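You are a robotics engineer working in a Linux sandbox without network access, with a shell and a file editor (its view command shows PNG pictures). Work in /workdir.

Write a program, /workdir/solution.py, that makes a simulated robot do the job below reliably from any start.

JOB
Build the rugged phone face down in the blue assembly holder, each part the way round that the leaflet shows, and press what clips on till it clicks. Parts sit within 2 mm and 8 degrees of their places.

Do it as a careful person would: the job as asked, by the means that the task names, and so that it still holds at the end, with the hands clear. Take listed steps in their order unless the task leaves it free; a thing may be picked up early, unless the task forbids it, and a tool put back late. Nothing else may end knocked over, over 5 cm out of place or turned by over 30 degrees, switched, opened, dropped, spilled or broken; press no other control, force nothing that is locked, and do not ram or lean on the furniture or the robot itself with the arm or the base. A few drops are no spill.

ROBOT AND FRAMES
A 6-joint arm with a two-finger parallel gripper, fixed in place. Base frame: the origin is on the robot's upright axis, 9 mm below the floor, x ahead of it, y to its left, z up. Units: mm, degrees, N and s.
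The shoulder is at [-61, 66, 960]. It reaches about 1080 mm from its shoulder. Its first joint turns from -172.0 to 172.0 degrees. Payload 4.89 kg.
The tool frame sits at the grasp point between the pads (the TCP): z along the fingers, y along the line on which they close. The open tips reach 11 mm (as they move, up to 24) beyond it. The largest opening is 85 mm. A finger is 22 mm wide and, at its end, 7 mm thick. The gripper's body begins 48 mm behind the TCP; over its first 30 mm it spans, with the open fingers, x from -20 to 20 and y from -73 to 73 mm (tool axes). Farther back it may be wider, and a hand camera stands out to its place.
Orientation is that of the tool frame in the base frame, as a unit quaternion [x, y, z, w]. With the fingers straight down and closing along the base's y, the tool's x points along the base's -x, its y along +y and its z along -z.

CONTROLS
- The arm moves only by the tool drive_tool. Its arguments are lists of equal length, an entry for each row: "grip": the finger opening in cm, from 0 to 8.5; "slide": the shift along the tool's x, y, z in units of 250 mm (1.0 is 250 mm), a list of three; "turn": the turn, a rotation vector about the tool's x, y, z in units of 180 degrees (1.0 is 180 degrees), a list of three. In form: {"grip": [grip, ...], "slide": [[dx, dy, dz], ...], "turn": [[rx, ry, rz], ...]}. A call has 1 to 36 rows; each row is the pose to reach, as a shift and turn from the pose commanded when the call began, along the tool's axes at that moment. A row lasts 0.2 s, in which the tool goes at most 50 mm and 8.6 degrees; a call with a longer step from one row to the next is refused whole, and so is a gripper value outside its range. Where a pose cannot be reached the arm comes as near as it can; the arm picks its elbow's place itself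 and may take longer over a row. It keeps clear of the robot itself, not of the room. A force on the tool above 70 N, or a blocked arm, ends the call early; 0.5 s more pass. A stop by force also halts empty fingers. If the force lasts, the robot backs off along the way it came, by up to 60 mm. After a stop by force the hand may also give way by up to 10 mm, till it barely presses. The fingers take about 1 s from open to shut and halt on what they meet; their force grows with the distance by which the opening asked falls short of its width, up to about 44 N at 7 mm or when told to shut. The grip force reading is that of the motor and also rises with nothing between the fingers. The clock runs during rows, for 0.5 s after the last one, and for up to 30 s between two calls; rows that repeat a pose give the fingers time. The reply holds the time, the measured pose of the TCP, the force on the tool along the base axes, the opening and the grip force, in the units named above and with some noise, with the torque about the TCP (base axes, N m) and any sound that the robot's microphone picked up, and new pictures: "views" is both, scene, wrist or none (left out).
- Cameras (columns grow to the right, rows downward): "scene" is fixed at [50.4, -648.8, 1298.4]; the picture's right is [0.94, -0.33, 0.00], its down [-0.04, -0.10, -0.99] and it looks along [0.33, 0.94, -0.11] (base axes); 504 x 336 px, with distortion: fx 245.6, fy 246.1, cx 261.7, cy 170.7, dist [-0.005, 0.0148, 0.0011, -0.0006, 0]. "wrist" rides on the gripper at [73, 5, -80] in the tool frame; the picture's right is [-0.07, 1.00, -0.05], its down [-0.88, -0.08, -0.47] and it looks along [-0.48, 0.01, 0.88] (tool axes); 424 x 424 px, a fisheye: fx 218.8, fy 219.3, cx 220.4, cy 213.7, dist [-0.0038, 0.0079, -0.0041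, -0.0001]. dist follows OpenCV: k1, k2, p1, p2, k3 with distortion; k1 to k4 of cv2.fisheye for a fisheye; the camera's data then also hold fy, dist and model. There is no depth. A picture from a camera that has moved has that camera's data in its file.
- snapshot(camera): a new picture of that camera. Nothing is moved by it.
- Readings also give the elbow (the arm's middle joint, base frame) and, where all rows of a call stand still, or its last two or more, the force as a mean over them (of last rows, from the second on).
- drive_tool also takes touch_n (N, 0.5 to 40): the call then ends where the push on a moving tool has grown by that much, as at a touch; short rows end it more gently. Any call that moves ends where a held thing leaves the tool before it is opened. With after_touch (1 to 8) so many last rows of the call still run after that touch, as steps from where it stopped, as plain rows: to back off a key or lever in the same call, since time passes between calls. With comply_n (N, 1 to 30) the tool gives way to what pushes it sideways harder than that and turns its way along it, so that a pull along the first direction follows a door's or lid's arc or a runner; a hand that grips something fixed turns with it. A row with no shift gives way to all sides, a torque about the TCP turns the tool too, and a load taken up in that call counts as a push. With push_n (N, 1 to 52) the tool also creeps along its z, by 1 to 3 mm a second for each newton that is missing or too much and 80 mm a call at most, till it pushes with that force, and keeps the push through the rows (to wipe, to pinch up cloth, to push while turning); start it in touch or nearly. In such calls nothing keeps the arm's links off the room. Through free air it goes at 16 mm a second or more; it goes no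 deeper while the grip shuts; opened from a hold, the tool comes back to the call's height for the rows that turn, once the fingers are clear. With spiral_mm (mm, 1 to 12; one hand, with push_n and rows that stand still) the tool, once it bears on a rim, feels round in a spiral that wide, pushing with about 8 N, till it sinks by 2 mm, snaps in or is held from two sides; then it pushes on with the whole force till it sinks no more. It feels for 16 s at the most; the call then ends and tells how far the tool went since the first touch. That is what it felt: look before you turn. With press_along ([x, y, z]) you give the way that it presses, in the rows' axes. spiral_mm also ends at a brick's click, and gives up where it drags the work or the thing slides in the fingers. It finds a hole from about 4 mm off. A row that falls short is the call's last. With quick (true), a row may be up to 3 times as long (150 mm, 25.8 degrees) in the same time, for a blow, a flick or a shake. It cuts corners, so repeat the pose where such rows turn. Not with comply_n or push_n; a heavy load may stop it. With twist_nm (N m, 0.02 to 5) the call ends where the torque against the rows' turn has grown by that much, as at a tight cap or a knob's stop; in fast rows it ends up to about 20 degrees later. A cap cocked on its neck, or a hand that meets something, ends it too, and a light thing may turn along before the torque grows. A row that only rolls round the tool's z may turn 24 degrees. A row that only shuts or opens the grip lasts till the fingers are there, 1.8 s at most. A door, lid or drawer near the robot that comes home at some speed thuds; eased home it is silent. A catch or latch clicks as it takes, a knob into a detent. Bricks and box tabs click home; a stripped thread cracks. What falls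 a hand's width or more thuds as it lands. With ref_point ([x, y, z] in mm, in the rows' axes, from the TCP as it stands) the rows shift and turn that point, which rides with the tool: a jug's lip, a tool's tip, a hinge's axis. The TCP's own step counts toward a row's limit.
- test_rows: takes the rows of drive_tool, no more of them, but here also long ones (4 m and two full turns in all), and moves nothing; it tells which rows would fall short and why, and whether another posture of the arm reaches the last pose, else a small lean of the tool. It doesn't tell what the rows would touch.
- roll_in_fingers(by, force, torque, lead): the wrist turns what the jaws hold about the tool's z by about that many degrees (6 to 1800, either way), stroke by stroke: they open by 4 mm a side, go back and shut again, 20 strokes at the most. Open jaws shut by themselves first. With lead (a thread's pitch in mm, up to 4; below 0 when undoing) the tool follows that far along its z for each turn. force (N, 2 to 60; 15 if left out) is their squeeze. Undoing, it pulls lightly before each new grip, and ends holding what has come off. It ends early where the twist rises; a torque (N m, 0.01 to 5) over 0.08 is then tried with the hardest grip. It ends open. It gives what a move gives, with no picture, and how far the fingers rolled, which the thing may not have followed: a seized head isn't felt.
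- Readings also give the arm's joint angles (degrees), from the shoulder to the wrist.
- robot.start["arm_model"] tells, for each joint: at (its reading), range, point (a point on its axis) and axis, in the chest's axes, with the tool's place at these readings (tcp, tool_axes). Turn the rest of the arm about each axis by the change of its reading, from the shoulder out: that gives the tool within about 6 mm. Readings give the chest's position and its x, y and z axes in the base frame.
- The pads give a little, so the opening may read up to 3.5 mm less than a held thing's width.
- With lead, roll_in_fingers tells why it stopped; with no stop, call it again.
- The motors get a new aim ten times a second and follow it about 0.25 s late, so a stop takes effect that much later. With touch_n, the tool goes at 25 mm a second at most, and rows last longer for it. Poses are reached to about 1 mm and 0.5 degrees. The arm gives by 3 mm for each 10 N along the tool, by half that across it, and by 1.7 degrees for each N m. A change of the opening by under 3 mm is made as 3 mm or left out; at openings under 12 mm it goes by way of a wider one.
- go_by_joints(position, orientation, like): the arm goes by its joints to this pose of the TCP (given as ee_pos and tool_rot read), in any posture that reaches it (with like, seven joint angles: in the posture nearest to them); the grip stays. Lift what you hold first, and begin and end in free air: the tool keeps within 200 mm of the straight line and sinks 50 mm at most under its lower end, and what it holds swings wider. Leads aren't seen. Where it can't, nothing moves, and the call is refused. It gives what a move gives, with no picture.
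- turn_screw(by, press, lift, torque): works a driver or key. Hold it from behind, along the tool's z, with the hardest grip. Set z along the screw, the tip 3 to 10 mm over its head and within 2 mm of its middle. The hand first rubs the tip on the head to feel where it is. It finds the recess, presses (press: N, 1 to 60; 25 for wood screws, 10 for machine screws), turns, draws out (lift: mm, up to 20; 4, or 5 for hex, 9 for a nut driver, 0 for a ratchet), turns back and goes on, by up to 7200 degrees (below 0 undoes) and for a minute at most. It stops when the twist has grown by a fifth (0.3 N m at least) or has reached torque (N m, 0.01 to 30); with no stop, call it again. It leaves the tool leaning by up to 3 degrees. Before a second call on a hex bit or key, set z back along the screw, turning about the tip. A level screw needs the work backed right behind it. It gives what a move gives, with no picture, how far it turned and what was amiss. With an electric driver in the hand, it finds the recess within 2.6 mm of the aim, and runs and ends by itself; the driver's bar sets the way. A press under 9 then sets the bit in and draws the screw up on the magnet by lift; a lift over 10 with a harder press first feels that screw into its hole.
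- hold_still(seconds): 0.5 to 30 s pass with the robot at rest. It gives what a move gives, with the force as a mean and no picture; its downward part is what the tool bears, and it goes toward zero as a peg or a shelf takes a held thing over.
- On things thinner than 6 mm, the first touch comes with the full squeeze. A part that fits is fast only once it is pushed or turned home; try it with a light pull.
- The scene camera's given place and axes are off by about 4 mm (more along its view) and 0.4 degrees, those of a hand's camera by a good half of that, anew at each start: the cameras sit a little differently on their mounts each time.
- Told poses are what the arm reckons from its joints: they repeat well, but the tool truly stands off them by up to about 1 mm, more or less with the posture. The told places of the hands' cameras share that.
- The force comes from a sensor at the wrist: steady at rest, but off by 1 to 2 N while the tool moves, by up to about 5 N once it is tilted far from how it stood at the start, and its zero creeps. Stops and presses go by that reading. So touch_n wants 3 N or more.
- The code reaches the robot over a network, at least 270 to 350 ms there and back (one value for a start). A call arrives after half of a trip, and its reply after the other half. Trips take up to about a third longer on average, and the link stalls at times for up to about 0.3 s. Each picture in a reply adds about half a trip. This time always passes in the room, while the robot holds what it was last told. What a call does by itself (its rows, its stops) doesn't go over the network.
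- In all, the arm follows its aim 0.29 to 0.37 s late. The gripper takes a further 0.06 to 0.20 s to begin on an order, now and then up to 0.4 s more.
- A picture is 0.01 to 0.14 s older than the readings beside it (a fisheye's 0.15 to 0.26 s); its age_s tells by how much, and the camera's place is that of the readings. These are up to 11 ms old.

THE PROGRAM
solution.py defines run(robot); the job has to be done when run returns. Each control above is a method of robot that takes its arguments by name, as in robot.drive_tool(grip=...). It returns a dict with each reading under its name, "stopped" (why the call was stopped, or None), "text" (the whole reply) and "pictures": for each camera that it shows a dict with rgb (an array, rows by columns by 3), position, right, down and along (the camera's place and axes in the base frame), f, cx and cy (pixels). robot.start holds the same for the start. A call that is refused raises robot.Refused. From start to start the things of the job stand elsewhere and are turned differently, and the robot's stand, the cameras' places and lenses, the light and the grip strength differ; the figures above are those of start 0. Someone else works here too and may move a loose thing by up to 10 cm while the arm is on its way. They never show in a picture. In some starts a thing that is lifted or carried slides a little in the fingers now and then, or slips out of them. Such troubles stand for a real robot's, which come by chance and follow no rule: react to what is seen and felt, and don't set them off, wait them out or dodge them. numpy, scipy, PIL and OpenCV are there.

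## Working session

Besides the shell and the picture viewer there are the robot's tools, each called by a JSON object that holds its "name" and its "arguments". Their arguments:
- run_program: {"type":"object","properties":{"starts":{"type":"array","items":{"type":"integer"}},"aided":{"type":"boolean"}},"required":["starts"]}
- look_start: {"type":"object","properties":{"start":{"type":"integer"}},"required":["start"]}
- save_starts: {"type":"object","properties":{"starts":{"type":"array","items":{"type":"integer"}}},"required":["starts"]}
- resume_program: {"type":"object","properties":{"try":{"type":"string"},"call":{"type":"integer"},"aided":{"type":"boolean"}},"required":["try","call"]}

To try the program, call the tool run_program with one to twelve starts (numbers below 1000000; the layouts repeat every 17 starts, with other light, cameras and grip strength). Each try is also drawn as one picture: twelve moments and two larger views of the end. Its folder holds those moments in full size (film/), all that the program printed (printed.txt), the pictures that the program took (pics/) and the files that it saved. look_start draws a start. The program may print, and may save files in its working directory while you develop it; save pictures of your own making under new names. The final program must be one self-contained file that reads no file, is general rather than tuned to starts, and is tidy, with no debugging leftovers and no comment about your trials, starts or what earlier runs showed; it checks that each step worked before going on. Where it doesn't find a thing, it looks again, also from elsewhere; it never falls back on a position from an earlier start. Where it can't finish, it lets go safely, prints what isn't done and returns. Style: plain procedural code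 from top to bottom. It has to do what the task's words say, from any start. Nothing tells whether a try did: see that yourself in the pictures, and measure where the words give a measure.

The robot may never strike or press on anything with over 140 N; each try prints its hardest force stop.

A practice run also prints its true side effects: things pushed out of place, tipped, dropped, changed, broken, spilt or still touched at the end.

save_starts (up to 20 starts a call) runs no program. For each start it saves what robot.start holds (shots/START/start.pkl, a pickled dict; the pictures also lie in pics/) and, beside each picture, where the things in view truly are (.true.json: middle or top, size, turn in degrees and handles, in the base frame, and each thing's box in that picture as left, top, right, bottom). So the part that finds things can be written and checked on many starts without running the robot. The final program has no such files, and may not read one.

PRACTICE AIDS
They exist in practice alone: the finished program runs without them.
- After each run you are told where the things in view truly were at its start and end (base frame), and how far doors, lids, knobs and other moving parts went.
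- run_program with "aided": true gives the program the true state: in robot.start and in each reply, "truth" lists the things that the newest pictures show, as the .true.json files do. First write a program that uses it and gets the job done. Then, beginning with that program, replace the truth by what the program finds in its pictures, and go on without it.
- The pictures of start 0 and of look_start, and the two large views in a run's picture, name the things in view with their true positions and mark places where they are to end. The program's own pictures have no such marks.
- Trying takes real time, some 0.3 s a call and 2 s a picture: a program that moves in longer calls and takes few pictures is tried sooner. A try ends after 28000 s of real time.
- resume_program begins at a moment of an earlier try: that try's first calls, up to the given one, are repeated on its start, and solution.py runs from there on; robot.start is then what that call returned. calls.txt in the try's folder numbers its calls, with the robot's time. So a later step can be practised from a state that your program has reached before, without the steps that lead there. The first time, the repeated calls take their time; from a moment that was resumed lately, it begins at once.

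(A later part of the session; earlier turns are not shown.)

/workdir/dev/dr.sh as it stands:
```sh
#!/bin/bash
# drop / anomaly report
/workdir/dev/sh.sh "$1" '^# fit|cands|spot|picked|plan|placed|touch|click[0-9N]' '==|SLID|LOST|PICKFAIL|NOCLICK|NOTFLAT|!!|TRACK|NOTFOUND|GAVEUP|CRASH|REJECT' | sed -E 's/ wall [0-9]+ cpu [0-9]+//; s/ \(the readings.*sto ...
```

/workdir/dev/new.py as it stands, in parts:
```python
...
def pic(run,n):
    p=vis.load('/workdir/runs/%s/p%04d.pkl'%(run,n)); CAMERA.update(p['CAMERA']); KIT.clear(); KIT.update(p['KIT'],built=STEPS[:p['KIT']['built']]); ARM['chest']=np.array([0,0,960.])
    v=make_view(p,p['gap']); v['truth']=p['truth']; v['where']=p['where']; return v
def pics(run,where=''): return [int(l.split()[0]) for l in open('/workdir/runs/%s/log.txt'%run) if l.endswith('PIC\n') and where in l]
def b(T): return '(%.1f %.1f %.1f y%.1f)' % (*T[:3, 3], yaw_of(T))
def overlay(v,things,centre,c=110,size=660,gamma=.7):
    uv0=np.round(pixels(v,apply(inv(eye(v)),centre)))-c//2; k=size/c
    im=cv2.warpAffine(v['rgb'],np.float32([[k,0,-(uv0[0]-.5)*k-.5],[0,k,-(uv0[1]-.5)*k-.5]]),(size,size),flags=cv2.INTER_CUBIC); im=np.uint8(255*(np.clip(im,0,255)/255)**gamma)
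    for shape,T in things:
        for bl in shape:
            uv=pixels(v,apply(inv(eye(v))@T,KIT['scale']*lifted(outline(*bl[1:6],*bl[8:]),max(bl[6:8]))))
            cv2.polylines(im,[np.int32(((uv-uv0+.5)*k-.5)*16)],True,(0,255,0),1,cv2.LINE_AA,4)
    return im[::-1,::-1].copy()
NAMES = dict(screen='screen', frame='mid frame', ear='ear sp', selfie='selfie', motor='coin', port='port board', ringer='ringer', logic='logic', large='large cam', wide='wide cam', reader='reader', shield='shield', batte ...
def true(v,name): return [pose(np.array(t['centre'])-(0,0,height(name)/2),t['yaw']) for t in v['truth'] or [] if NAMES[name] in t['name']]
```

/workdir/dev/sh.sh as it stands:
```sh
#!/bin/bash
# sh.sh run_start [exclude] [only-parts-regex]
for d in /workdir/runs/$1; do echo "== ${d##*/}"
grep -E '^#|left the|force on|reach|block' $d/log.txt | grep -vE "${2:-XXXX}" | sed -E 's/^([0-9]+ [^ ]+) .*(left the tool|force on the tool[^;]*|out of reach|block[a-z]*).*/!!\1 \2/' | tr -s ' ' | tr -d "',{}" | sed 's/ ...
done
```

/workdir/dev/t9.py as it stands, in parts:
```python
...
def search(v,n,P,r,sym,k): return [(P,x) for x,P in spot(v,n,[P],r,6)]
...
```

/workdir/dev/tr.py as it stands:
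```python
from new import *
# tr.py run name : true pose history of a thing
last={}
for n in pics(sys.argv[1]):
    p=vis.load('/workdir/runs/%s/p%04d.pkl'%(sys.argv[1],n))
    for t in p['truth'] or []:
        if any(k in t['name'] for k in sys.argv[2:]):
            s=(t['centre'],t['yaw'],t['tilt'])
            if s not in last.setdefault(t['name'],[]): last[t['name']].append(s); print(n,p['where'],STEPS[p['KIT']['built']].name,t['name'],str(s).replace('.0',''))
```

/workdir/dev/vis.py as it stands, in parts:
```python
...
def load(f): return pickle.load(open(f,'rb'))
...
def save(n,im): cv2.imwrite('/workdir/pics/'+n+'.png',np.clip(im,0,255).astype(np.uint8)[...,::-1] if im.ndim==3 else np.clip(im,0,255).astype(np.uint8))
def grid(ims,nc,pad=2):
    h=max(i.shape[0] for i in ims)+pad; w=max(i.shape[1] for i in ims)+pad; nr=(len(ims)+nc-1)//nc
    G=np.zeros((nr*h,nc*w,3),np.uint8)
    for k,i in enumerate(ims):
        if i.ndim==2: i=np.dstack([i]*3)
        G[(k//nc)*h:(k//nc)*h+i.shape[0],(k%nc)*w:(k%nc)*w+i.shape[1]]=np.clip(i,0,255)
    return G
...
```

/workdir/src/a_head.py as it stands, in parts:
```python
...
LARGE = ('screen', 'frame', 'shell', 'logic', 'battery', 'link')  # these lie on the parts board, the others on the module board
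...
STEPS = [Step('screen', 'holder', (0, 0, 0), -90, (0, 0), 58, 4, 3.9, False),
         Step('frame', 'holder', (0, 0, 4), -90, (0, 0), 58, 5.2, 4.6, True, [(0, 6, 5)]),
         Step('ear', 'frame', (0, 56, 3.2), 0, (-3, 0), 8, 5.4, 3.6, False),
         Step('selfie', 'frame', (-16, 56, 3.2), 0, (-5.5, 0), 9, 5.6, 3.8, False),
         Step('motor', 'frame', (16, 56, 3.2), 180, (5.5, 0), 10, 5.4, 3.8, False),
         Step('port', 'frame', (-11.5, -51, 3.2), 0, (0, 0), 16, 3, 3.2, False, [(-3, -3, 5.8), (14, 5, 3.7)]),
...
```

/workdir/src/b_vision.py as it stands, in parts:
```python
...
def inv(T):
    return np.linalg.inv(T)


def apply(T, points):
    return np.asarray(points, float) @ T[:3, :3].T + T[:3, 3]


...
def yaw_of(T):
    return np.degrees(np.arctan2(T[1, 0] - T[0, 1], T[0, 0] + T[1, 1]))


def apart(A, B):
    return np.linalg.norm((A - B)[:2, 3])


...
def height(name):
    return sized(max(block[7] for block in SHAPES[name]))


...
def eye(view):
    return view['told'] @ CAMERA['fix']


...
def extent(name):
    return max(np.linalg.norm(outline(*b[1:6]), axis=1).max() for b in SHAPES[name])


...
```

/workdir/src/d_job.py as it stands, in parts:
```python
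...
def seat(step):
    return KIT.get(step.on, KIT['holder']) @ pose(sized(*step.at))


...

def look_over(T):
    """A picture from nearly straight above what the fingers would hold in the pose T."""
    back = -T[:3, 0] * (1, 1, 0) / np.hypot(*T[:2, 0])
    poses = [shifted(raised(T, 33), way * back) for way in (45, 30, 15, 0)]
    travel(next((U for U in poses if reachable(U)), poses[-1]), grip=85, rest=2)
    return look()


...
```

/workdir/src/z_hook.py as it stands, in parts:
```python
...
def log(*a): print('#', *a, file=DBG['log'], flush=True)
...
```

{"name": "run_program", "arguments": {"starts": [0,2,3,5,6,7,9,10,11,12,15,16], "aided": true}}

```text
start 0: the program ran to its end; ended at 1522 s after 720 calls; force stops 0; side effects: none; picture: runs/034_start0/film.png
truly, at the start (base frame, mm): touch screen module middle [572.0, 721.0, 764.0], turned -89.0 degrees; rugged phone battery middle [710.0, 636.0, 765.0], turned -89.0 degrees; metal mid frame middle [573.0, 634.0, 764.0], turned -89.0 degrees; orange back shell middle [574.0, 547.0, 767.0], turned -89.0 degrees; black lens guard middle [645.0, 182.0, 764.0], turned -90.0 degrees
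truly, at the end (base frame, mm): metal mid frame middle [674.0, 379.0, 765.0], turned -86.0 degrees; orange back shell middle [674.0, 379.0, 773.0], turned -86.0 degrees; black lens guard middle [713.0, 389.0, 778.0], turned -86.0 degrees; black rubber bumper middle [732.0, 363.0, 778.0], turned -76.0 degrees; black rubber bumper middle [617.0, 395.0, 778.0], turned -85.0 degrees; black rubber bumper middle [620.0, 355.0, 778.0], turned -86.0 degrees; black rubber bumper middle [729.0, 403.0, 778.0], turned 104.0 degrees; leaflet middle [939.0, 488.0, 883.0], turned -89.0 degrees; module board middle [670.0, 182.0, 755.0], turned -90.0 degrees; phone parts board middle [628.0, 635.0, 759.0], turned -89.0 degrees; square microscope column middle [632.0, -46.0, 773.0], turned -86.0 degrees
The phone is built.

start 2: the program ran to its end; ended at 1559 s after 775 calls; force stops 0; side effects: none; picture: runs/034_start2/film.png
truly, at the start (base frame, mm): touch screen module middle [741.0, 563.0, 759.0], turned 86.0 degrees; logic board middle [876.0, 549.0, 759.0], turned -91.0 degrees; ringer speaker middle [847.0, -41.0, 761.0], turned 100.0 degrees; green port board middle [799.0, 108.0, 761.0], turned -113.0 degrees; rugged phone battery middle [864.0, 466.0, 760.0], turned -95.0 degrees; metal mid frame middle [732.0, 479.0, 760.0], turned -95.0 degrees; orange link strip middle [856.0, 385.0, 760.0], turned -95.0 degrees; orange back shell middle [719.0, 388.0, 762.0], turned 83.0 degrees; black lens guard middle [801.0, 32.0, 761.0], turned -91.0 degrees; module board middle [826.0, 32.0, 752.0], turned -91.0 degrees; square microscope column middle [741.0, -173.0, 770.0], turned -95.0 degrees; black column foot middle [657.0, -278.0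, 769.0], turned -95.0 degrees
truly, at the end (base frame, mm): orange back shell middle [850.0, 237.0, 768.0], turned -95.0 degrees; black lens guard middle [889.0, 241.0, 774.0], turned 85.0 degrees; black rubber bumper middle [903.0, 213.0, 774.0], turned 78.0 degrees; black rubber bumper middle [795.0, 222.0, 774.0], turned -96.0 degrees; black rubber bumper middle [906.0, 252.0, 774.0], turned -94.0 degrees; black rubber bumper middle [798.0, 261.0, 774.0], turned 86.0 degrees; leaflet middle [1141.0, 217.0, 875.0], turned -102.0 degrees; module board middle [825.0, 33.0, 752.0], turned -90.0 degrees; phone parts board middle [785.0, 474.0, 755.0], turned -95.0 degrees; square microscope column middle [741.0, -173.0, 770.0], turned -95.0 degrees
The phone is built.

start 3: the program ran to its end; ended at 1630 s after 842 calls; force stops 0; side effects: none; picture: runs/034_start3/film.png
truly, at the start (base frame, mm): touch screen module middle [660.0, 572.0, 751.0], turned -89.0 degrees; logic board middle [794.0, 578.0, 751.0], turned 75.0 degrees; green port board middle [724.0, 119.0, 753.0], turned -79.0 degrees; rugged phone battery middle [793.0, 492.0, 752.0], turned -89.0 degrees; metal mid frame middle [662.0, 489.0, 752.0], turned -89.0 degrees; copper shield can middle [815.0, 3.0, 753.0], turned -95.0 degrees; orange link strip middle [795.0, 409.0, 752.0], turned -89.0 degrees; orange back shell middle [664.0, 405.0, 754.0], turned -89.0 degrees; black lens guard middle [712.0, 38.0, 753.0], turned -95.0 degrees; module board middle [739.0, 36.0, 744.0], turned -95.0 degrees; square microscope column middle [638.0, -162.0, 765.0], turned -96.0 degrees
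truly, at the end (base frame, mm): metal mid frame middle [758.0, 239.0, 753.0], turned -96.0 degrees; orange back shell middle [758.0, 239.0, 760.0], turned -96.0 degrees; black lens guard middle [797.0, 242.0, 765.0], turned 84.0 degrees; black rubber bumper middle [814.0, 252.0, 765.0], turned -107.0 degrees; black rubber bumper middle [707.0, 264.0, 765.0], turned -102.0 degrees; black rubber bumper middle [703.0, 225.0, 765.0], turned -106.0 degrees; black rubber bumper middle [810.0, 214.0, 765.0], turned -73.0 degrees; leaflet middle [1053.0, 170.0, 876.0], turned -102.0 degrees; module board middle [740.0, 36.0, 744.0], turned -96.0 degrees; phone parts board middle [715.0, 490.0, 746.0], turned -89.0 degrees; square microscope column middle [638.0, -162.0, 765.0], turned -96.0 degrees
The phone is built.

start 5: the program ran to its end; ended at 1573 s after 767 calls; force stops 0; side effects: none; picture: runs/034_start5/film.png
truly, at the start (base frame, mm): touch screen module middle [593.0, 706.0, 751.0], turned -74.0 degrees; logic board middle [717.0, 741.0, 750.0], turned -74.0 degrees; ringer speaker middle [788.0, 135.0, 752.0], turned -95.0 degrees; green port board middle [690.0, 265.0, 752.0], turned -65.0 degrees; rugged phone battery middle [739.0, 662.0, 752.0], turned -74.0 degrees; metal mid frame middle [615.0, 627.0, 751.0], turned -74.0 degrees; copper shield can middle [826.0, 198.0, 751.0], turned -75.0 degrees; orange link strip middle [761.0, 584.0, 751.0], turned -74.0 degrees; orange back shell middle [637.0, 548.0, 754.0], turned -74.0 degrees; black lens guard middle [713.0, 194.0, 751.0], turned -75.0 degrees; phone parts board middle [665.0, 641.0, 746.0], turned -74.0 degrees; module board middle [739.0, 201.0,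 743.0], turned -75.0 degrees
truly, at the end (base frame, mm): metal mid frame middle [723.0, 423.0, 752.0], turned -85.0 degrees; orange back shell middle [723.0, 423.0, 759.0], turned -84.0 degrees; black lens guard middle [759.0, 433.0, 765.0], turned 96.0 degrees; black rubber bumper middle [673.0, 399.0, 765.0], turned -51.0 degrees; black rubber bumper middle [777.0, 410.0, 765.0], turned -70.0 degrees; black rubber bumper middle [669.0, 436.0, 765.0], turned -70.0 degrees; black rubber bumper middle [774.0, 447.0, 765.0], turned -91.0 degrees; leaflet middle [1009.0, 475.0, 874.0], turned -94.0 degrees; module board middle [739.0, 201.0, 743.0], turned -75.0 degrees; phone parts board middle [665.0, 641.0, 746.0], turned -74.0 degrees; square microscope column middle [685.0, 3.0, 764.0], turned -85.0 degrees
The phone is built.

start 6: the program ran to its end; ended at 1433 s after 699 calls; force stops 1, the hardest at 70 N; side effects: none; picture: runs/034_start6/film.png
truly, at the start (base frame, mm): touch screen module middle [486.0, 649.0, 759.0], turned -86.0 degrees; logic board middle [618.0, 660.0, 758.0], turned 114.0 degrees; ringer speaker middle [601.0, 77.0, 760.0], turned -91.0 degrees; green port board middle [553.0, 235.0, 760.0], turned -91.0 degrees; rugged phone battery middle [621.0, 577.0, 760.0], turned -86.0 degrees; metal mid frame middle [493.0, 567.0, 759.0], turned -86.0 degrees; copper shield can middle [653.0, 126.0, 760.0], turned 109.0 degrees; white card reader middle [602.0, 177.0, 760.0], turned 82.0 degrees; orange link strip middle [627.0, 497.0, 759.0], turned -86.0 degrees; orange back shell middle [499.0, 486.0, 762.0], turned -86.0 degrees; black lens guard middle [552.0, 156.0, 760.0], turned -91.0 degrees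; module board middle [577.0, 156.0, 751.0], turned -91.0 degrees; phone parts board middle [544.0, 571.0, 754.0], turned -86.0 degrees; square microscope column middle [581.0, -57.0, 772.0], turned -87.0 degrees
truly, at the end (base frame, mm): metal mid frame middle [636.0, 361.0, 761.0], turned -87.0 degrees; orange back shell middle [636.0, 361.0, 768.0], turned -87.0 degrees; black lens guard middle [673.0, 369.0, 773.0], turned -87.0 degrees; black rubber bumper middle [584.0, 339.0, 773.0], turned 104.0 degrees; black rubber bumper middle [689.0, 345.0, 773.0], turned 94.0 degrees; black rubber bumper middle [582.0, 377.0, 773.0], turned -91.0 degrees; black rubber bumper middle [688.0, 382.0, 773.0], turned 59.0 degrees; leaflet middle [899.0, 455.0, 881.0], turned -91.0 degrees; module board middle [577.0, 156.0, 751.0], turned -91.0 degrees; phone parts board middle [544.0, 571.0, 754.0], turned -86.0 degrees; square microscope column middle [581.0, -57.0, 772.0], turned -87.0 degrees
The phone is built.

start 7: the program ran to its end; ended at 1540 s after 726 calls; force stops 1, the hardest at 70 N; side effects: none; picture: runs/034_start7/film.png
truly, at the start (base frame, mm): touch screen module middle [547.0, 758.0, 760.0], turned 94.0 degrees; logic board middle [686.0, 766.0, 759.0], turned -88.0 degrees; ringer speaker middle [714.0, 155.0, 761.0], turned -112.0 degrees; green port board middle [631.0, 290.0, 761.0], turned -109.0 degrees; rugged phone battery middle [687.0, 680.0, 761.0], turned -87.0 degrees; metal mid frame middle [555.0, 673.0, 760.0], turned -87.0 degrees; orange link strip middle [691.0, 598.0, 760.0], turned -87.0 degrees; orange back shell middle [559.0, 589.0, 763.0], turned 93.0 degrees; black lens guard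 middle [651.0, 216.0, 761.0], turned -79.0 degrees; phone parts board middle [608.0, 676.0, 755.0], turned -87.0 degrees
truly, at the end (base frame, mm): metal mid frame middle [667.0, 462.0, 761.0], turned -87.0 degrees; orange back shell middle [667.0, 462.0, 769.0], turned -87.0 degrees; black lens guard middle [705.0, 471.0, 774.0], turned 93.0 degrees; black rubber bumper middle [614.0, 439.0, 774.0], turned -131.0 degrees; black rubber bumper middle [720.0, 484.0, 774.0], turned -75.0 degrees; black rubber bumper middle [612.0, 478.0, 774.0], turned -76.0 degrees; black rubber bumper middle [722.0, 446.0, 774.0], turned 117.0 degrees; leaflet middle [949.0, 467.0, 870.0], turned -81.0 degrees; module board middle [678.0, 221.0, 752.0], turned -79.0 degrees; phone parts board middle [608.0, 676.0, 755.0], turned -87.0 degrees; square microscope column middle [615.0, 41.0, 771.0], turned -87.0 degrees
The phone is built.

start 9: the program ran to its end; ended at 1840 s after 886 calls; force stops 0; side effects: none; picture: runs/034_start9/film.png
truly, at the start (base frame, mm): touch screen module middle [710.0, 600.0, 752.0], turned -91.0 degrees; logic board middle [839.0, 600.0, 752.0], turned 71.0 degrees; ringer speaker middle [767.0, 67.0, 753.0], turned 109.0 degrees; green port board middle [691.0, 196.0, 753.0], turned 80.0 degrees; rugged phone battery middle [837.0, 517.0, 753.0], turned -91.0 degrees; metal mid frame middle [709.0, 519.0, 753.0], turned -91.0 degrees; copper shield can middle [814.0, 124.0, 753.0], turned -81.0 degrees; orange link strip middle [835.0, 437.0, 753.0], turned -91.0 degrees; orange back shell middle [707.0, 438.0, 755.0], turned -91.0 degrees; black lens guard middle [699.0, 129.0, 753.0], turned -81.0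 degrees; black column foot middle [562.0, -184.0, 764.0], turned -96.0 degrees; white focus mount middle [691.0, -198.0, 772.0], turned -96.0 degrees; square microscope column middle [651.0, -76.0, 765.0], turned -96.0 degrees; stand parts board middle [696.0, -160.0, 746.0], turned -96.0 degrees; microscope base middle [683.0, -376.0, 747.0], turned -96.0 degrees; stereo microscope head middle [814.0, -203.0, 798.0], turned -96.0 degrees
truly, at the end (base frame, mm): orange back shell middle [771.0, 328.0, 761.0], turned -96.0 degrees; black lens guard middle [809.0, 331.0, 766.0], turned 84.0 degrees; black rubber bumper middle [718.0, 315.0, 766.0], turned 99.0 degrees; black rubber bumper middle [825.0, 342.0, 766.0], turned -86.0 degrees; black rubber bumper middle [721.0, 352.0, 766.0], turned -86.0 degrees; black rubber bumper middle [822.0, 305.0, 766.0], turned -68.0 degrees; module board middle [727.0, 134.0, 744.0], turned -81.0 degrees; leaflet middle [1074.0, 326.0, 873.0], turned -83.0 degrees; phone parts board middle [760.0, 518.0, 747.0], turned -91.0 degrees; square microscope column middle [651.0, -76.0, 765.0], turned -96.0 degrees
The phone is built.

start 10: the program ran to its end; ended at 1470 s after 747 calls; force stops 0; side effects: none; picture: runs/034_start10/film.png
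truly, at the start (base frame, mm): touch screen module middle [761.0, 503.0, 755.0], turned -102.0 degrees; logic board middle [893.0, 469.0, 755.0], turned 84.0 degrees; ringer speaker middle [800.0, -122.0, 757.0], turned -98.0 degrees; green port board middle [707.0, 9.0, 757.0], turned 126.0 degrees; rugged phone battery middle [875.0, 391.0, 756.0], turned -102.0 degrees; metal mid frame middle [743.0, 419.0, 756.0], turned -102.0 degrees; copper shield can middle [837.0, -62.0, 757.0], turned -76.0 degrees; white card reader middle [846.0, -112.0, 757.0], turned 95.0 degrees; orange back shell middle [726.0, 336.0, 758.0], turned -102.0 degrees; black lens guard middle [731.0, -64.0, 757.0], turned -76.0 degrees; black column foot middle [571.0, -354.0, 767.0], turned -97.0 degrees; square microscope column middle [665.0, -242.0, 768.0], turned -97.0 degrees; stand parts board middle [712.0, -329.0, 749.0], turned -97.0 degrees; white focus mount middle [706.0, -369.0, 776.0], turned -97.0 degrees
truly, at the end (base frame, mm): touch screen module middle [788.0, 158.0, 752.0], turned -97.0 degrees; metal mid frame middle [788.0, 158.0, 757.0], turned -97.0 degrees; orange back shell middle [788.0, 158.0, 764.0], turned -96.0 degrees; black lens guard middle [828.0, 161.0, 770.0], turned 84.0 degrees; black rubber bumper middle [841.0, 133.0, 770.0], turned 106.0 degrees; black rubber bumper middle [736.0, 184.0, 770.0], turned -51.0 degrees; black rubber bumper middle [845.0, 172.0, 770.0], turned -51.0 degrees; black rubber bumper middle [731.0, 145.0, 770.0], turned -88.0 degrees; leaflet middle [1063.0, 179.0, 880.0], turned -94.0 degrees; module board middle [755.0, -58.0, 747.0], turned -75.0 degrees; phone parts board middle [796.0, 408.0, 750.0], turned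 -102.0 degrees; square microscope column middle [665.0, -242.0, 768.0], turned -97.0 degrees
The phone is built.

start 11: the program ran to its end; ended at 1633 s after 795 calls; force stops 0; side effects: none; picture: runs/034_start11/film.png
truly, at the start (base frame, mm): touch screen module middle [624.0, 725.0, 745.0], turned -92.0 degrees; logic board middle [751.0, 722.0, 744.0], turned 100.0 degrees; ringer speaker middle [700.0, 113.0, 746.0], turned -91.0 degrees; green port board middle [655.0, 272.0, 746.0], turned -91.0 degrees; rugged phone battery middle [751.0, 640.0, 746.0], turned -92.0 degrees; metal mid frame middle [621.0, 643.0, 745.0], turned -92.0 degrees; copper shield can middle [749.0, 167.0, 745.0], turned -70.0 degrees; orange link strip middle [748.0, 560.0, 745.0], turned -92.0 degrees; orange back shell middle [619.0, 561.0, 748.0], turned -92.0 degrees; black lens guard middle [653.0, 193.0, 745.0], turned -91.0 degrees; square microscope column middle [615.0, -31.0, 758.0], turned -91.0 degrees; white focus mount middle [667.0, -152.0, 765.0], turned -91.0 degrees; black column foot middle [534.0, -150.0, 757.0], turned -91.0 degrees; stereo microscope head middle [794.0, -145.0, 792.0], turned -91.0 degrees; stand parts board middle [669.0, -112.0, 738.0], turned -91.0 degrees; microscope base middle [676.0, -329.0, 740.0], turned -91.0 degrees
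truly, at the end (base frame, mm): metal mid frame middle [696.0, 381.0, 746.0], turned -90.0 degrees; orange back shell middle [696.0, 381.0, 753.0], turned -91.0 degrees; black lens guard middle [733.0, 387.0, 758.0], turned -91.0 degrees; black rubber bumper middle [748.0, 362.0, 759.0], turned 99.0 degrees; black rubber bumper middle [643.0, 363.0, 759.0], turned -96.0 degrees; black rubber bumper middle [643.0, 400.0, 759.0], turned -82.0 degrees; black rubber bumper middle [749.0, 399.0, 759.0], turned 107.0 degrees; leaflet middle [943.0, 421.0, 874.0], turned -94.0 degrees; module board middle [678.0, 192.0, 737.0], turned -91.0 degrees; phone parts board middle [673.0, 642.0, 740.0], turned -92.0 degrees; square microscope column middle [615.0, -31.0, 758.0], turned -91.0 degrees
The phone is built.

start 12: the program ran to its end; ended at 1484 s after 731 calls; force stops 0; side effects: none; picture: runs/034_start12/film.png
truly, at the start (base frame, mm): touch screen module middle [623.0, 615.0, 752.0], turned -85.0 degrees; logic board middle [754.0, 629.0, 751.0], turned -88.0 degrees; ringer speaker middle [734.0, 73.0, 753.0], turned 122.0 degrees; green port board middle [618.0, 193.0, 753.0], turned -85.0 degrees; rugged phone battery middle [765.0, 541.0, 753.0], turned -85.0 degrees; metal mid frame middle [630.0, 530.0, 752.0], turned -85.0 degrees; copper shield can middle [763.0, 139.0, 752.0], turned -68.0 degrees; orange link strip middle [771.0, 457.0, 752.0], turned -85.0 degrees; orange back shell middle [650.0, 437.0, 755.0], turned -87.0 degrees; black lens guard middle [650.0, 121.0, 752.0], turned -68.0 degrees; square microscope column middle [686.0, -89.0, 764.0], turned -84.0 degrees; black column foot middle [621.0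, -213.0, 763.0], turned -84.0 degrees; module board middle [676.0, 132.0, 743.0], turned -68.0 degrees; stand parts board middle [748.0, -162.0, 745.0], turned -84.0 degrees; white focus mount middle [750.0, -201.0, 771.0], turned -84.0 degrees
truly, at the end (base frame, mm): metal mid frame middle [721.0, 331.0, 754.0], turned -84.0 degrees; orange back shell middle [721.0, 331.0, 761.0], turned -84.0 degrees; black lens guard middle [759.0, 342.0, 766.0], turned 96.0 degrees; black rubber bumper middle [668.0, 306.0, 767.0], turned 118.0 degrees; black rubber bumper middle [778.0, 318.0, 767.0], turned -62.0 degrees; black rubber bumper middle [664.0, 345.0, 767.0], turned -62.0 degrees; black rubber bumper middle [773.0, 357.0, 767.0], turned 117.0 degrees; leaflet middle [969.0, 474.0, 873.0], turned -80.0 degrees; module board middle [676.0, 132.0, 743.0], turned -68.0 degrees; phone parts board middle [684.0, 534.0, 747.0], turned -85.0 degrees; square microscope column middle [686.0, -89.0, 764.0], turned -84.0 degrees
The phone is built.

start 15: the program ran to its end; ended at 1525 s after 732 calls; force stops 0; side effects: none; picture: runs/034_start15/film.png
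truly, at the start (base frame, mm): touch screen module middle [556.0, 650.0, 762.0], turned -66.0 degrees; logic board middle [674.0, 706.0, 762.0], turned -84.0 degrees; ringer speaker middle [764.0, 88.0, 763.0], turned 119.0 degrees; green port board middle [697.0, 228.0, 763.0], turned 78.0 degrees; rugged phone battery middle [707.0, 629.0, 763.0], turned -66.0 degrees; metal mid frame middle [590.0, 576.0, 763.0], turned -66.0 degrees; copper shield can middle [803.0, 140.0, 763.0], turned -83.0 degrees; orange link strip middle [740.0, 557.0, 763.0], turned -66.0 degrees; orange back shell middle [624.0, 502.0, 765.0], turned -66.0 degrees; black lens guard middle [702.0, 152.0, 763.0], turned -83.0 degrees; square microscope column middle [644.0, -72.0, 775.0], turned -86.0 degrees; black column foot middle [575.0, -196.0, 774.0], turned -86.0 degrees; stand parts board middle [705.0, -146.0, 756.0], turned -86.0 degrees; white focus mount middle [706.0, -186.0, 782.0], turned -86.0 degrees; module board middle [727.0, 155.0, 754.0], turned -83.0 degrees; stereo microscope head middle [831.0, -168.0, 809.0], turned -86.0 degrees
truly, at the end (base frame, mm): metal mid frame middle [687.0, 347.0, 764.0], turned -85.0 degrees; orange back shell middle [687.0, 347.0, 771.0], turned -85.0 degrees; black lens guard middle [723.0, 357.0, 776.0], turned 95.0 degrees; black rubber bumper middle [738.0, 370.0, 776.0], turned -79.0 degrees; black rubber bumper middle [636.0, 323.0, 776.0], turned -77.0 degrees; black rubber bumper middle [741.0, 333.0, 776.0], turned -75.0 degrees; black rubber bumper middle [633.0, 361.0, 776.0], turned 113.0 degrees; leaflet middle [945.0, 416.0, 871.0], turned -89.0 degrees; module board middle [727.0, 155.0, 754.0], turned -83.0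 degrees; phone parts board middle [637.0, 597.0, 757.0], turned -66.0 degrees; square microscope column middle [644.0, -72.0, 775.0], turned -86.0 degrees
The phone is built.

start 16: the program ran to its end; ended at 1468 s after 741 calls; force stops 0; side effects: none; picture: runs/034_start16/film.png
truly, at the start (base frame, mm): touch screen module middle [539.0, 732.0, 763.0], turned -85.0 degrees; ringer speaker middle [731.0, 119.0, 764.0], turned -71.0 degrees; green port board middle [632.0, 253.0, 764.0], turned -71.0 degrees; rugged phone battery middle [675.0, 651.0, 764.0], turned -87.0 degrees; metal mid frame middle [544.0, 645.0, 763.0], turned -87.0 degrees; orange link strip middle [679.0, 570.0, 763.0], turned -87.0 degrees; orange back shell middle [548.0, 561.0, 766.0], turned -87.0 degrees; black lens guard middle [657.0, 178.0, 763.0], turned -71.0 degrees
truly, at the end (base frame, mm): metal mid frame middle [679.0, 413.0, 764.0], turned -88.0 degrees; orange back shell middle [679.0, 413.0, 771.0], turned -88.0 degrees; black lens guard middle [716.0, 420.0, 777.0], turned 92.0 degrees; black rubber bumper middle [625.0, 430.0, 777.0], turned 110.0 degrees; black rubber bumper middle [626.0, 392.0, 777.0], turned 109.0 degrees; black rubber bumper middle [732.0, 433.0, 777.0], turned 109.0 degrees; black rubber bumper middle [733.0, 395.0, 777.0], turned 109.0 degrees; leaflet middle [973.0, 361.0, 889.0], turned -88.0 degrees; module board middle [681.0, 186.0, 755.0], turned -71.0 degrees; phone parts board middle [597.0, 647.0, 758.0], turned -87.0 degrees; square microscope column middle [620.0, -7.0, 774.0], turned -88.0 degrees
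The phone is built.
```

```bash
cd /workdir/dev; ./dr.sh '034*' 700; grep -h 'STATE bumper' ../runs/034*/log.txt | awk 'NR%4==0' | tr '\n' ';'
```

```text
== 034_start0
SLID true [ . -.9 .5] y0 tilt 4; bumper 688
== 034_start10
@660 REJECT; bumper 682
@692 REJECT; @694 REJECT; @696 REJECT; @698 REJECT; bumper 746
== 034_start11
@466 ASIDE; !!476 drop; U.00; U.79; @508 TRACK battery(-14 0 7) t1/0 err1; Rs270 0 0 c0.00; @517 ASIDE; U.81; @527 TRACK battery(-75 263 3) t0/0 err1; battery 554
== 034_start12
== 034_start15
SLID true [.3 .3 .6] y0 tilt 4; bumper 701
== 034_start16
== 034_start2
@378 REJECT; wide 431
@537 ASIDE; SLID true [.1 .5 .3] y-0 tilt 3; link 567
== 034_start3
@378 REJECT; wide 425
@435 REJECT; reader 486
!!530 drop; U.81; @542 TRACK battery(36 253 3) t0/0 err0; Rs270 0 0 c0.02; @556 ASIDE; U.80; @566 TRACK battery(-95 249 3) t1/0 err1; battery 591
SLID true [-.2 -.8 -.1] y0 tilt 3; bumper 768
@778 REJECT; bumper 803
SLID true [-.2 -.8 .5] y0 tilt 4; bumper 841
== 034_start5
SLID true [-.1 .7 1.9] y0 tilt 0; motor 248
SLID true [.2 1. 1.8] y1 tilt 0; wide 411
@531 ASIDE; SLID true [.5 .1 1.4] y-0 tilt 3; link 559
SLID true [ .2 -.1 1.9] y0 tilt 1; shell 599
SLID true [.6 .3 2. ] y0 tilt 0; bumper 665
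SLID true [.8 .4 1.8] y0 tilt 0; bumper 728
SLID true [.4 .6 1.9] y0 tilt 1; bumper 766
== 034_start6
!!122 seated/clicks_home  70 N; frame 124
== 034_start7
!!120 seated/clicks_home  70 N; frame 122
SLID true [-.6 . 1.7] y0 tilt 1; ear 153
== 034_start9
@284 REJECT; ringer 304
@509 REJECT; @511 REJECT; @513 REJECT; @515 REJECT; @523 REJECT; @525 REJECT; @527 REJECT; @529 REJECT; U.00; U.33; U.34; U.00; U.84; @617 TRACK link(64 109 2) t4/0 err2; Rs270 1 31 c0.06; @627 ASIDE; U.84; @637 TRACK link(-62 191 1) t6/3 err2; SLID true [-.2 .2 .4] y-0 tilt 3; link 666
# STATE bumper 719 wall 1256 cpu 128;# STATE bumper 746 wall 1220 cpu 120;# STATE bumper 794 wall 1354 cpu 144;# STATE bumper 730 wall 1249 cpu 121;# STATE bumper 731 wall 1326 cpu 140;# STATE bumper 740 wall 1256 cpu 117;# STATE bumper 774 wall 1327 cpu 133;# STATE bumper 841 wall 1342 cpu 136;# STATE bumper 766 wall 1308 cpu 124;# STATE bumper 698 wall 1189 cpu 120;# STATE bumper 725 wall 1294 cpu 133;# STATE bumper 885 wall 1519 cpu 181;
```

```bash
cd /workdir/dev && cat > chk.py <<'EOF'
from new import *
# last true pose of each part in the holder's axes, against its seat
for d in sorted(glob.glob('/workdir/runs/'+sys.argv[1])):
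    run=d.split('/')[-1]; last={}
    for n in pics(run):
        p=vis.load('%s/p%04d.pkl'%(d,n))
        for t in p['truth'] or []: last[t['name']]=(t,p['KIT']['built'])
    pic(run,n); out=[]
    for i,s in enumerate(STEPS[:16]):
        t,k=[v for key,v in last.items() if NAMES[s.name] in key][0]
        if k<=i: out.append('%s ?'%s.name); continue
        off=apply(inv(seat(s)),t['centre'])-(0,0,height(s.name)/2); dy=(t['yaw']-yaw_of(seat(s))+45)%360-45
        out.append('%s%s%s%s'%(s.name[:4],'' if abs(off).max()<1.3 else np.round(off,1),'' if abs(dy)<3 or s.name=='motor' else ' y%.0f'%dy,' t%d'%t['tilt'] if t['tilt']>1 else ''))
    print(run,'; '.join(out))
EOF
python3 chk.py '034*'
```

```text
034_start0 scre; fram; ear[ 1.5 -0.4  0.5]; self[ 1.4 -0.3  0.1] y90; moto; port; ring y180; logi; larg y180; wide y270; read y180; shie; batt; link[-1.8 -0.1  0. ]; shel; guar
034_start10 scre; fram; ear y180; self; moto t2; port; ring; logi; larg; wide y272; read y181; shie; batt; link; shel; guar y180
034_start11 scre; fram; ear y180; self y90; moto; port; ring; logi; larg y181; wide y271; read; shie; batt; link[ 1.7 -0.8  0.7]; shel; guar
034_start12 scre; fram; ear[ 0.7 -1.5 -0.2]; self y269; moto; port; ring y180; logi[ 1.3 -1.6 -1.1]; larg y179; wide[ 0.4 -1.8 -0.3] y270; read y181; shie[ 1.2 -1.6 -0.7]; batt; link[ 0.7 -1.7 -0.7]; shel; guar y180
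034_start15 scre; fram; ear y180; self y270; moto; port; ring y179; logi; larg y180; wide y270; read; shie; batt; link; shel; guar y180
034_start16 scre[-1.3  0.1  0.7]; fram[-1.3  0.1  0.4]; ear y180; self y90; moto[-1.3 -0.5  0.1]; port; ring; logi; larg; wide y89; read[-2.1  0.3  0.7] y181; shie[-1.8 -0.3  0.7] y179; batt; link[-1.9 -0.7  0.7]; shel[-1.7 -0.5  0.1]; guar[-1.9 -0.3  1.1] y180
034_start2 scre; fram; ear; self y270; moto; port; ring y180; logi; larg y180; wide y270; read; shie; batt; link; shel; guar y180
034_start3 scre; fram; ear[ 0.4 -1.4  0.3]; self y270; moto; port; ring; logi; larg[ 1.4 -1.3  0.3] y180; wide y271; read y180; shie[ 0.4 -1.5 -0.1]; batt; link; shel; guar y180
034_start5 scre[0.4 0.3 1.3]; fram; ear[ 1.5 -0.9  1.9] y180; self[ 1.6 -0.5  1.5] y90; moto[ 1.6 -0.3  1.9]; port[-0.1 -0.3  1.7]; ring[ 0.4 -0.6  1.5] y180; logi[ 1.4 -0.9  1. ]; larg[ 0.2 -1.4  1.9]; wide[ 0.2 -0.8  1.9] y271; read[ 1.3 -0.6  1.5] y180; shie[ 1.7 -1.6  1.5]; batt[ 0.4 -0.1  1.6]; link[ 1.  -0.9  1.5]; shel; guar[ 0.1 -0.   1.9] y180
034_start6 scre; fram; ear y180; self y90; moto; port; ring; logi; larg[-0.4 -2.   0.8]; wide[-0.5 -1.6  0.8] y90; read y183; shie[ 0.3 -1.5  0.3] y181; batt; link; shel; guar
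034_start7 scre; fram; ear y180; self y270; moto; port; ring y180; logi; larg; wide y271; read; shie; batt; link; shel; guar y180
034_start9 scre; fram; ear y180; self y90; moto; port; ring y180; logi; larg y179; wide y270; read y180; shie; batt; link; shel; guar y180
```

```bash
cd /workdir/dev && cat > t32.py <<'EOF'
from new import *
import collections
tab=collections.defaultdict(list)
for d in sorted(glob.glob('/workdir/runs/034*')+glob.glob('/workdir/runs/033*')):
    run=d.split('/')[-1]; firsts={}
    for n in pics(run)[:40]:
        p=vis.load('%s/p%04d.pkl'%(d,n))
        if p['KIT']['built']>0: break
        for t in p['truth'] or []: firsts.setdefault(t['name'],t)
    for name,key in NAMES.items():
        ts=[t for k,t in firsts.items() if key in k]; B=firsts.get('phone parts board' if name in LARGE else 'module board')
        tab[name].append('%4d'%((ts[0]['yaw']-B['yaw']+90)%360-90) if ts and B else '   ?')
for k,v in tab.items(): print('%8s'%k,''.join(v))
ims=[]
for run in ('034_start0','034_start6'):
  for name in ('ear','selfie','ringer','large','wide','reader','shield','guard','bumper'):
    i=[s.name for s in STEPS].index(name)
    ns=[n for n in pics(run,'look_over') if vis.load('/workdir/runs/%s/p%04d.pkl'%(run,n))['KIT']['built']==i]
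    v=pic(run,ns[-1]); P=min(true(v,name),key=lambda P:apart(P,eye(v))); ims.append(overlay(v,[],P[:3,3]+(0,0,4),int(extent(name)*4.2),175,.75))
vis.save('a',vis.grid(ims,9))
EOF
python3 t32.py; python3 -c "
from PIL import Image
a=Image.open('/workdir/pics/a.png'); l=Image.open('/workdir/pics/leaf.png'); print(l.size); l=l.resize((1575,int(l.size[1]*1575/l.size[0]))); o=Image.new('RGB',(1575,a.size[1]+l.size[1])); o.paste(a,(0,0)); o.paste(l,(0,a.size[1])); o.save('/workdir/pics/b.png')"
```

```text
  screen    0   0   0   0   0   0   0   0   0   2 181   0   0   0 181   0
   frame    0   0   0   0   0   0   0   0   0   0   0   0   0   0   0   0
     ear    0 179 171  12  -5   0 168 174   0 167 184 201   0  19  10 166
  selfie    0   0   6   0  -2 199   0 181 181   0 175 184   1   0 192  10
   motor    0 166 187 184 187 181   6  10  -7 199 -14 189 179 188 164 180
    port    0 183 187 157 196 202   0 -17 161   0 -22  16  10   0 -30 161
  ringer    0   8 -15 201 178 -22   0 190 202   0 191 170 -20   0 -33 190
   logic  164 -17 191  -4  20 186 192  -3 -18 184   4 164   0 200  -1 162
   large  -11 -25  -8  -5 178  -2 188 161 180  15 182 180  26   7  17 155
    wide  164   0   0   0   0   0   0   0   0 181   0   0   0 197   0   0
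  reader  262 157   0   0 152 171   0 199 -14 186 -83 182 184 173 -19 258
  shield  169   0   0   0   0   0  21   0   0 201   0   0   0 200   0   0
 battery    0   0   0   0   0   0   0   0   0   0   0   0   0   0   0   0
    link    0   0   0   0   0   0   0   0   0   0   0   0   0   0   0   0
   shell    0   0   0   0   0   0   0  -2   0   0 178   0   0   0 180   0
   guard    0   0   0   0   0   0   0   0   0   0   0   0   0   0   0   0
  bumper   -1 -23   0   0   4 188 159 180  -2 180 174  -5  11 195 -23 187
(2100, 1500)
```

View /workdir/pics/b.png

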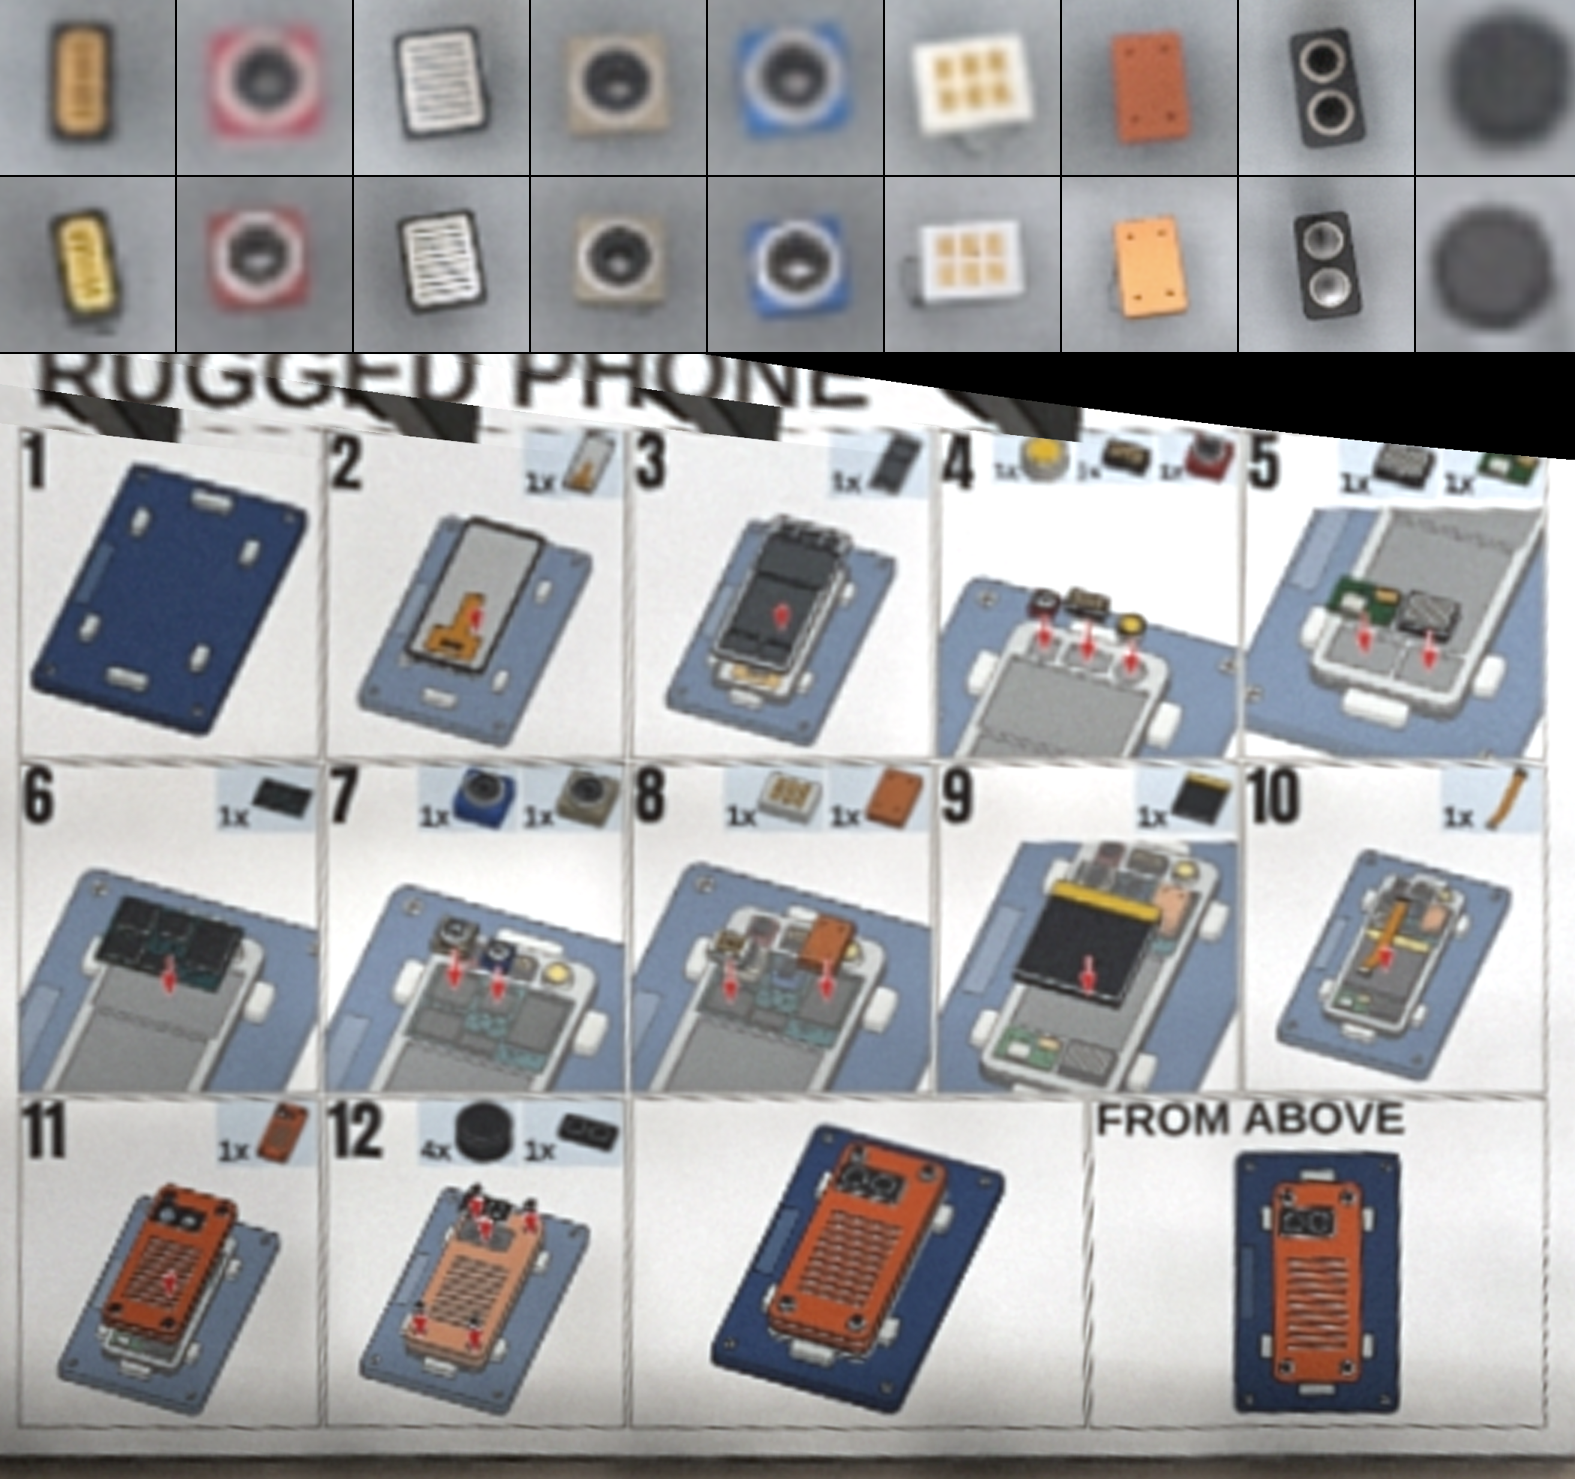

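```bash
cd /workdir/dev && for a in "034_start9 link" "034_start9 ringer" "034_start10 REJECT" "034_start2 REJECT" "034_start3 REJECT"; do set -- $a; ./sh.sh $1 'fit5|sz |picked|placed' $2 | sed -E 's/fit1\([^)]*\) //g; s/ wall.*//' | grep -v END | cut -c1-700; done; python3 tr.py 034_start9 link | head -5
```

```text
== 034_start9
@507 cands .68(-37 138 3) .66(-88 81 3) .64(-86 131 3); spot .36; @509 REJECT; spot .45; q0.39; q0.30; @511 REJECT; spot .43; @513 REJECT; spot .35; @515 REJECT; @521 cands .67(-39 139 3) .67(-89 136 3) .63(-87 81 3); spot .39; @523 REJECT; spot .43; @525 REJECT; spot .44; q0.21; q0.19; @527 REJECT; spot .39; @529 REJECT; q0.29; @549 cands .70(-34 81 3) .70(-92 82 3) .70(-43 58 3); q0.27; q0.39; q0.63; @607 cands .96(65 108 3) .73(-85 88 3) .71(-74 128 3); q0.93; @617 TRACK link(64 109 2) t4/0 err2; rescue s270 l0 at 1 31 c0.06; @627 ASIDE; q0.87; @637 TRACK link(-62 191 1) t6/3 err2; spot .80; q0.80; q0.35; q0.87; fit2(.12 -.36 0 y0.1) q0.80; @641 plan (708.9 519.4 749.8 y-91.1) s-90 l0; q0
== 034_start9
@274 cands .93(42 -248 3) .87(-4 -261 3) -.01(-72 -190 3); spot .24; @284 REJECT; spot .79; q0.86; fit3(.06 -.11 -1.15 y-.0) q0.93; q0.86; q0.85; fit2(.03 -.05 0 y0.0) q0.86; @288 plan (766.8 66.7 749.5 y-70.8) s180 l0; q0.41; q0.87; touch -.52; STATE ringer 304
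== 034_start10
@650 cands 1.08(-124 -161 3) 1.08(-100 -259 3) .84(-188 -374 3); spot .94; q0.96; fit3(-.32 1.33 -6.25 y0.0) q0.86; @660 REJECT; spot .95; q0.96; fit3(-.47 .64 -3.27 y-.0) q0.90; q0.96; q0.87; fit2(-.02 .04 0 y-.0) q0.91; @664 plan (686.8 -102.8 753.6 y-120.0) s-90 l0; q0.49; q0.92; touch 1.12; click8; STATE bumper 682
@682 cands 1.08(-124 -161 3) .84(-188 -374 3) .50(-108 -385 3); spot .93; q0.96; fit3(-.41 1.31 -6.53 y0.0) q0.83; @692 REJECT; spot .21; q0.35; @694 REJECT; spot .24; q0.41; @696 REJECT; spot -.41; @698 REJECT; @716 cands 1.08(-127 -165 3) .95(-81 -301 3) .87(59 -256 3); spot .95; q0.97; fit3(.00 .04 -.55 y0.0) q0.98; q0.97; q0.88; fit2(-.01 -.08 0 y0.0) q0.93; @728 plan (661.0 -6.2 753.6 y-90.0) s-90 l0; q0.46; q0.92; touch 1.32; click8; STATE bumper 746
== 034_start2
@368 cands 1.04(52 -182 3) .10(46 -220 3) -.02(49 -243 3); spot .94; q0.89; fit3(1.84 .07 -10.99 y-.0) q0.55; @378 REJECT; @396 cands .98(51 -180 3) .44(34 -225 3) -.05(49 -240 3); spot .94; q0.91; fit3(.01 -.02 .04 y0.0) q0.89; q0.91; q0.80; fit2(.02 .01 0 y-.0) q0.85; @408 plan (900.8 57.4 757.7 y-.0) s180 l0; q0.36; q0.84; q0.87; touch 1.37; click8; STATE wide 431
== 034_start3
@368 cands 1.01(62 -185 3) .10(56 -226 3) .01(57 -249 3); spot .92; q0.86; fit3(-2.13 -.15 9.58 y0.0) q0.74; @378 REJECT; @396 cands 1.00(63 -186 3) .47(41 -234 3) .27(-100 -219 3); spot .86; q0.85; fit3(.09 0 .08 y0.0) q0.88; q0.85; q0.87; fit2(-.01 -.02 0 y0.1) q0.86; @408 plan (821.7 53.3 750.1 y-5.9) s180 l0; q0.33; q0.80; q0.89; touch 1.02; click13; STATE wide 425
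@425 cands 1.19(64 -134 3) .09(63 -237 3) .04(-106 -306 3); spot .99; q0.96; fit3(-.02 -2.20 7.29 y0.0) q0.75; @435 REJECT; @453 cands 1.18(66 -135 3) .50(45 -238 3) .36(56 -248 3); spot .99; q0.95; fit3(.03 -.03 -.10 y-.0) q0.94; q0.95; q0.77; fit2(.05 -.04 0 y0.3) q0.85; @465 plan (825.2 104.4 750.1 y-93.4) s-90 l0; q0.34; q0.80; q0.83; touch 1.07; click13; STATE reader 486
@768 cands 1.07(12 -130 3) 1.06(-90 -116 3) .85(-187 -376 3); spot .90; q0.89; fit3(-.23 -1.42 5.53 y0.0) q0.73; @778 REJECT; spot .87; q0.93; fit3(.30 -1.12 4.04 y0.0) q0.73; q0.93; q0.87; fit2(-.04 .01 0 y0.0) q0.90; @782 plan (671.1 124.0 750.1 y-90.0) s-90 l0; q0.31; q0.91; touch 1.51; click8; STATE bumper 803
2 find_holder/look_down screen orange link strip ([835, 437, 753], -91, 0)
629 retrieve/track_down/survey/look_down link orange link strip ([709, 519, 753], -91, 3)
648 place link orange link strip ([760, 333, 763], -97, 3)
684 inspect/look_over shell orange link strip ([759, 332, 758], -96, 0)
```

```bash
cd /workdir/dev && cat > fo.py <<'EOF'
import sys,glob,re,numpy as np
# calls with notable forces outside pressing
for d in sorted(glob.glob('/workdir/runs/'+sys.argv[1])):
    out=[];L=open(d+'/log.txt').read().split('\n')
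    for i,l in enumerate(L):
        m=re.search(r' F (\[.*?\])',l)
        if not m or 'clicks_home' in l: continue
        F=np.array(eval(m.group(1)))
        if np.hypot(*F[:2])>float(sys.argv[2]) or abs(F[2])>float(sys.argv[3]):
            nxt=next((x.split()[2] for x in L[i:] if x.startswith('# STATE')),'?')
            out.append('%s %s %s %s'%(l.split()[0],nxt,l.split()[1].split('/')[-1][:6],np.round(F).astype(int).tolist()))
    print(d.split('/')[-1],'; '.join(out).replace(', ',' ')[:500])
EOF
python3 fo.py '034*' 3.6 6
```

```text
034_start0 
034_start10 
034_start11 
034_start12 
034_start15 
034_start16 
034_start2 
034_start3 
034_start5 
034_start6 
034_start7 653 bumper place [-4 0 2]
034_start9 
```

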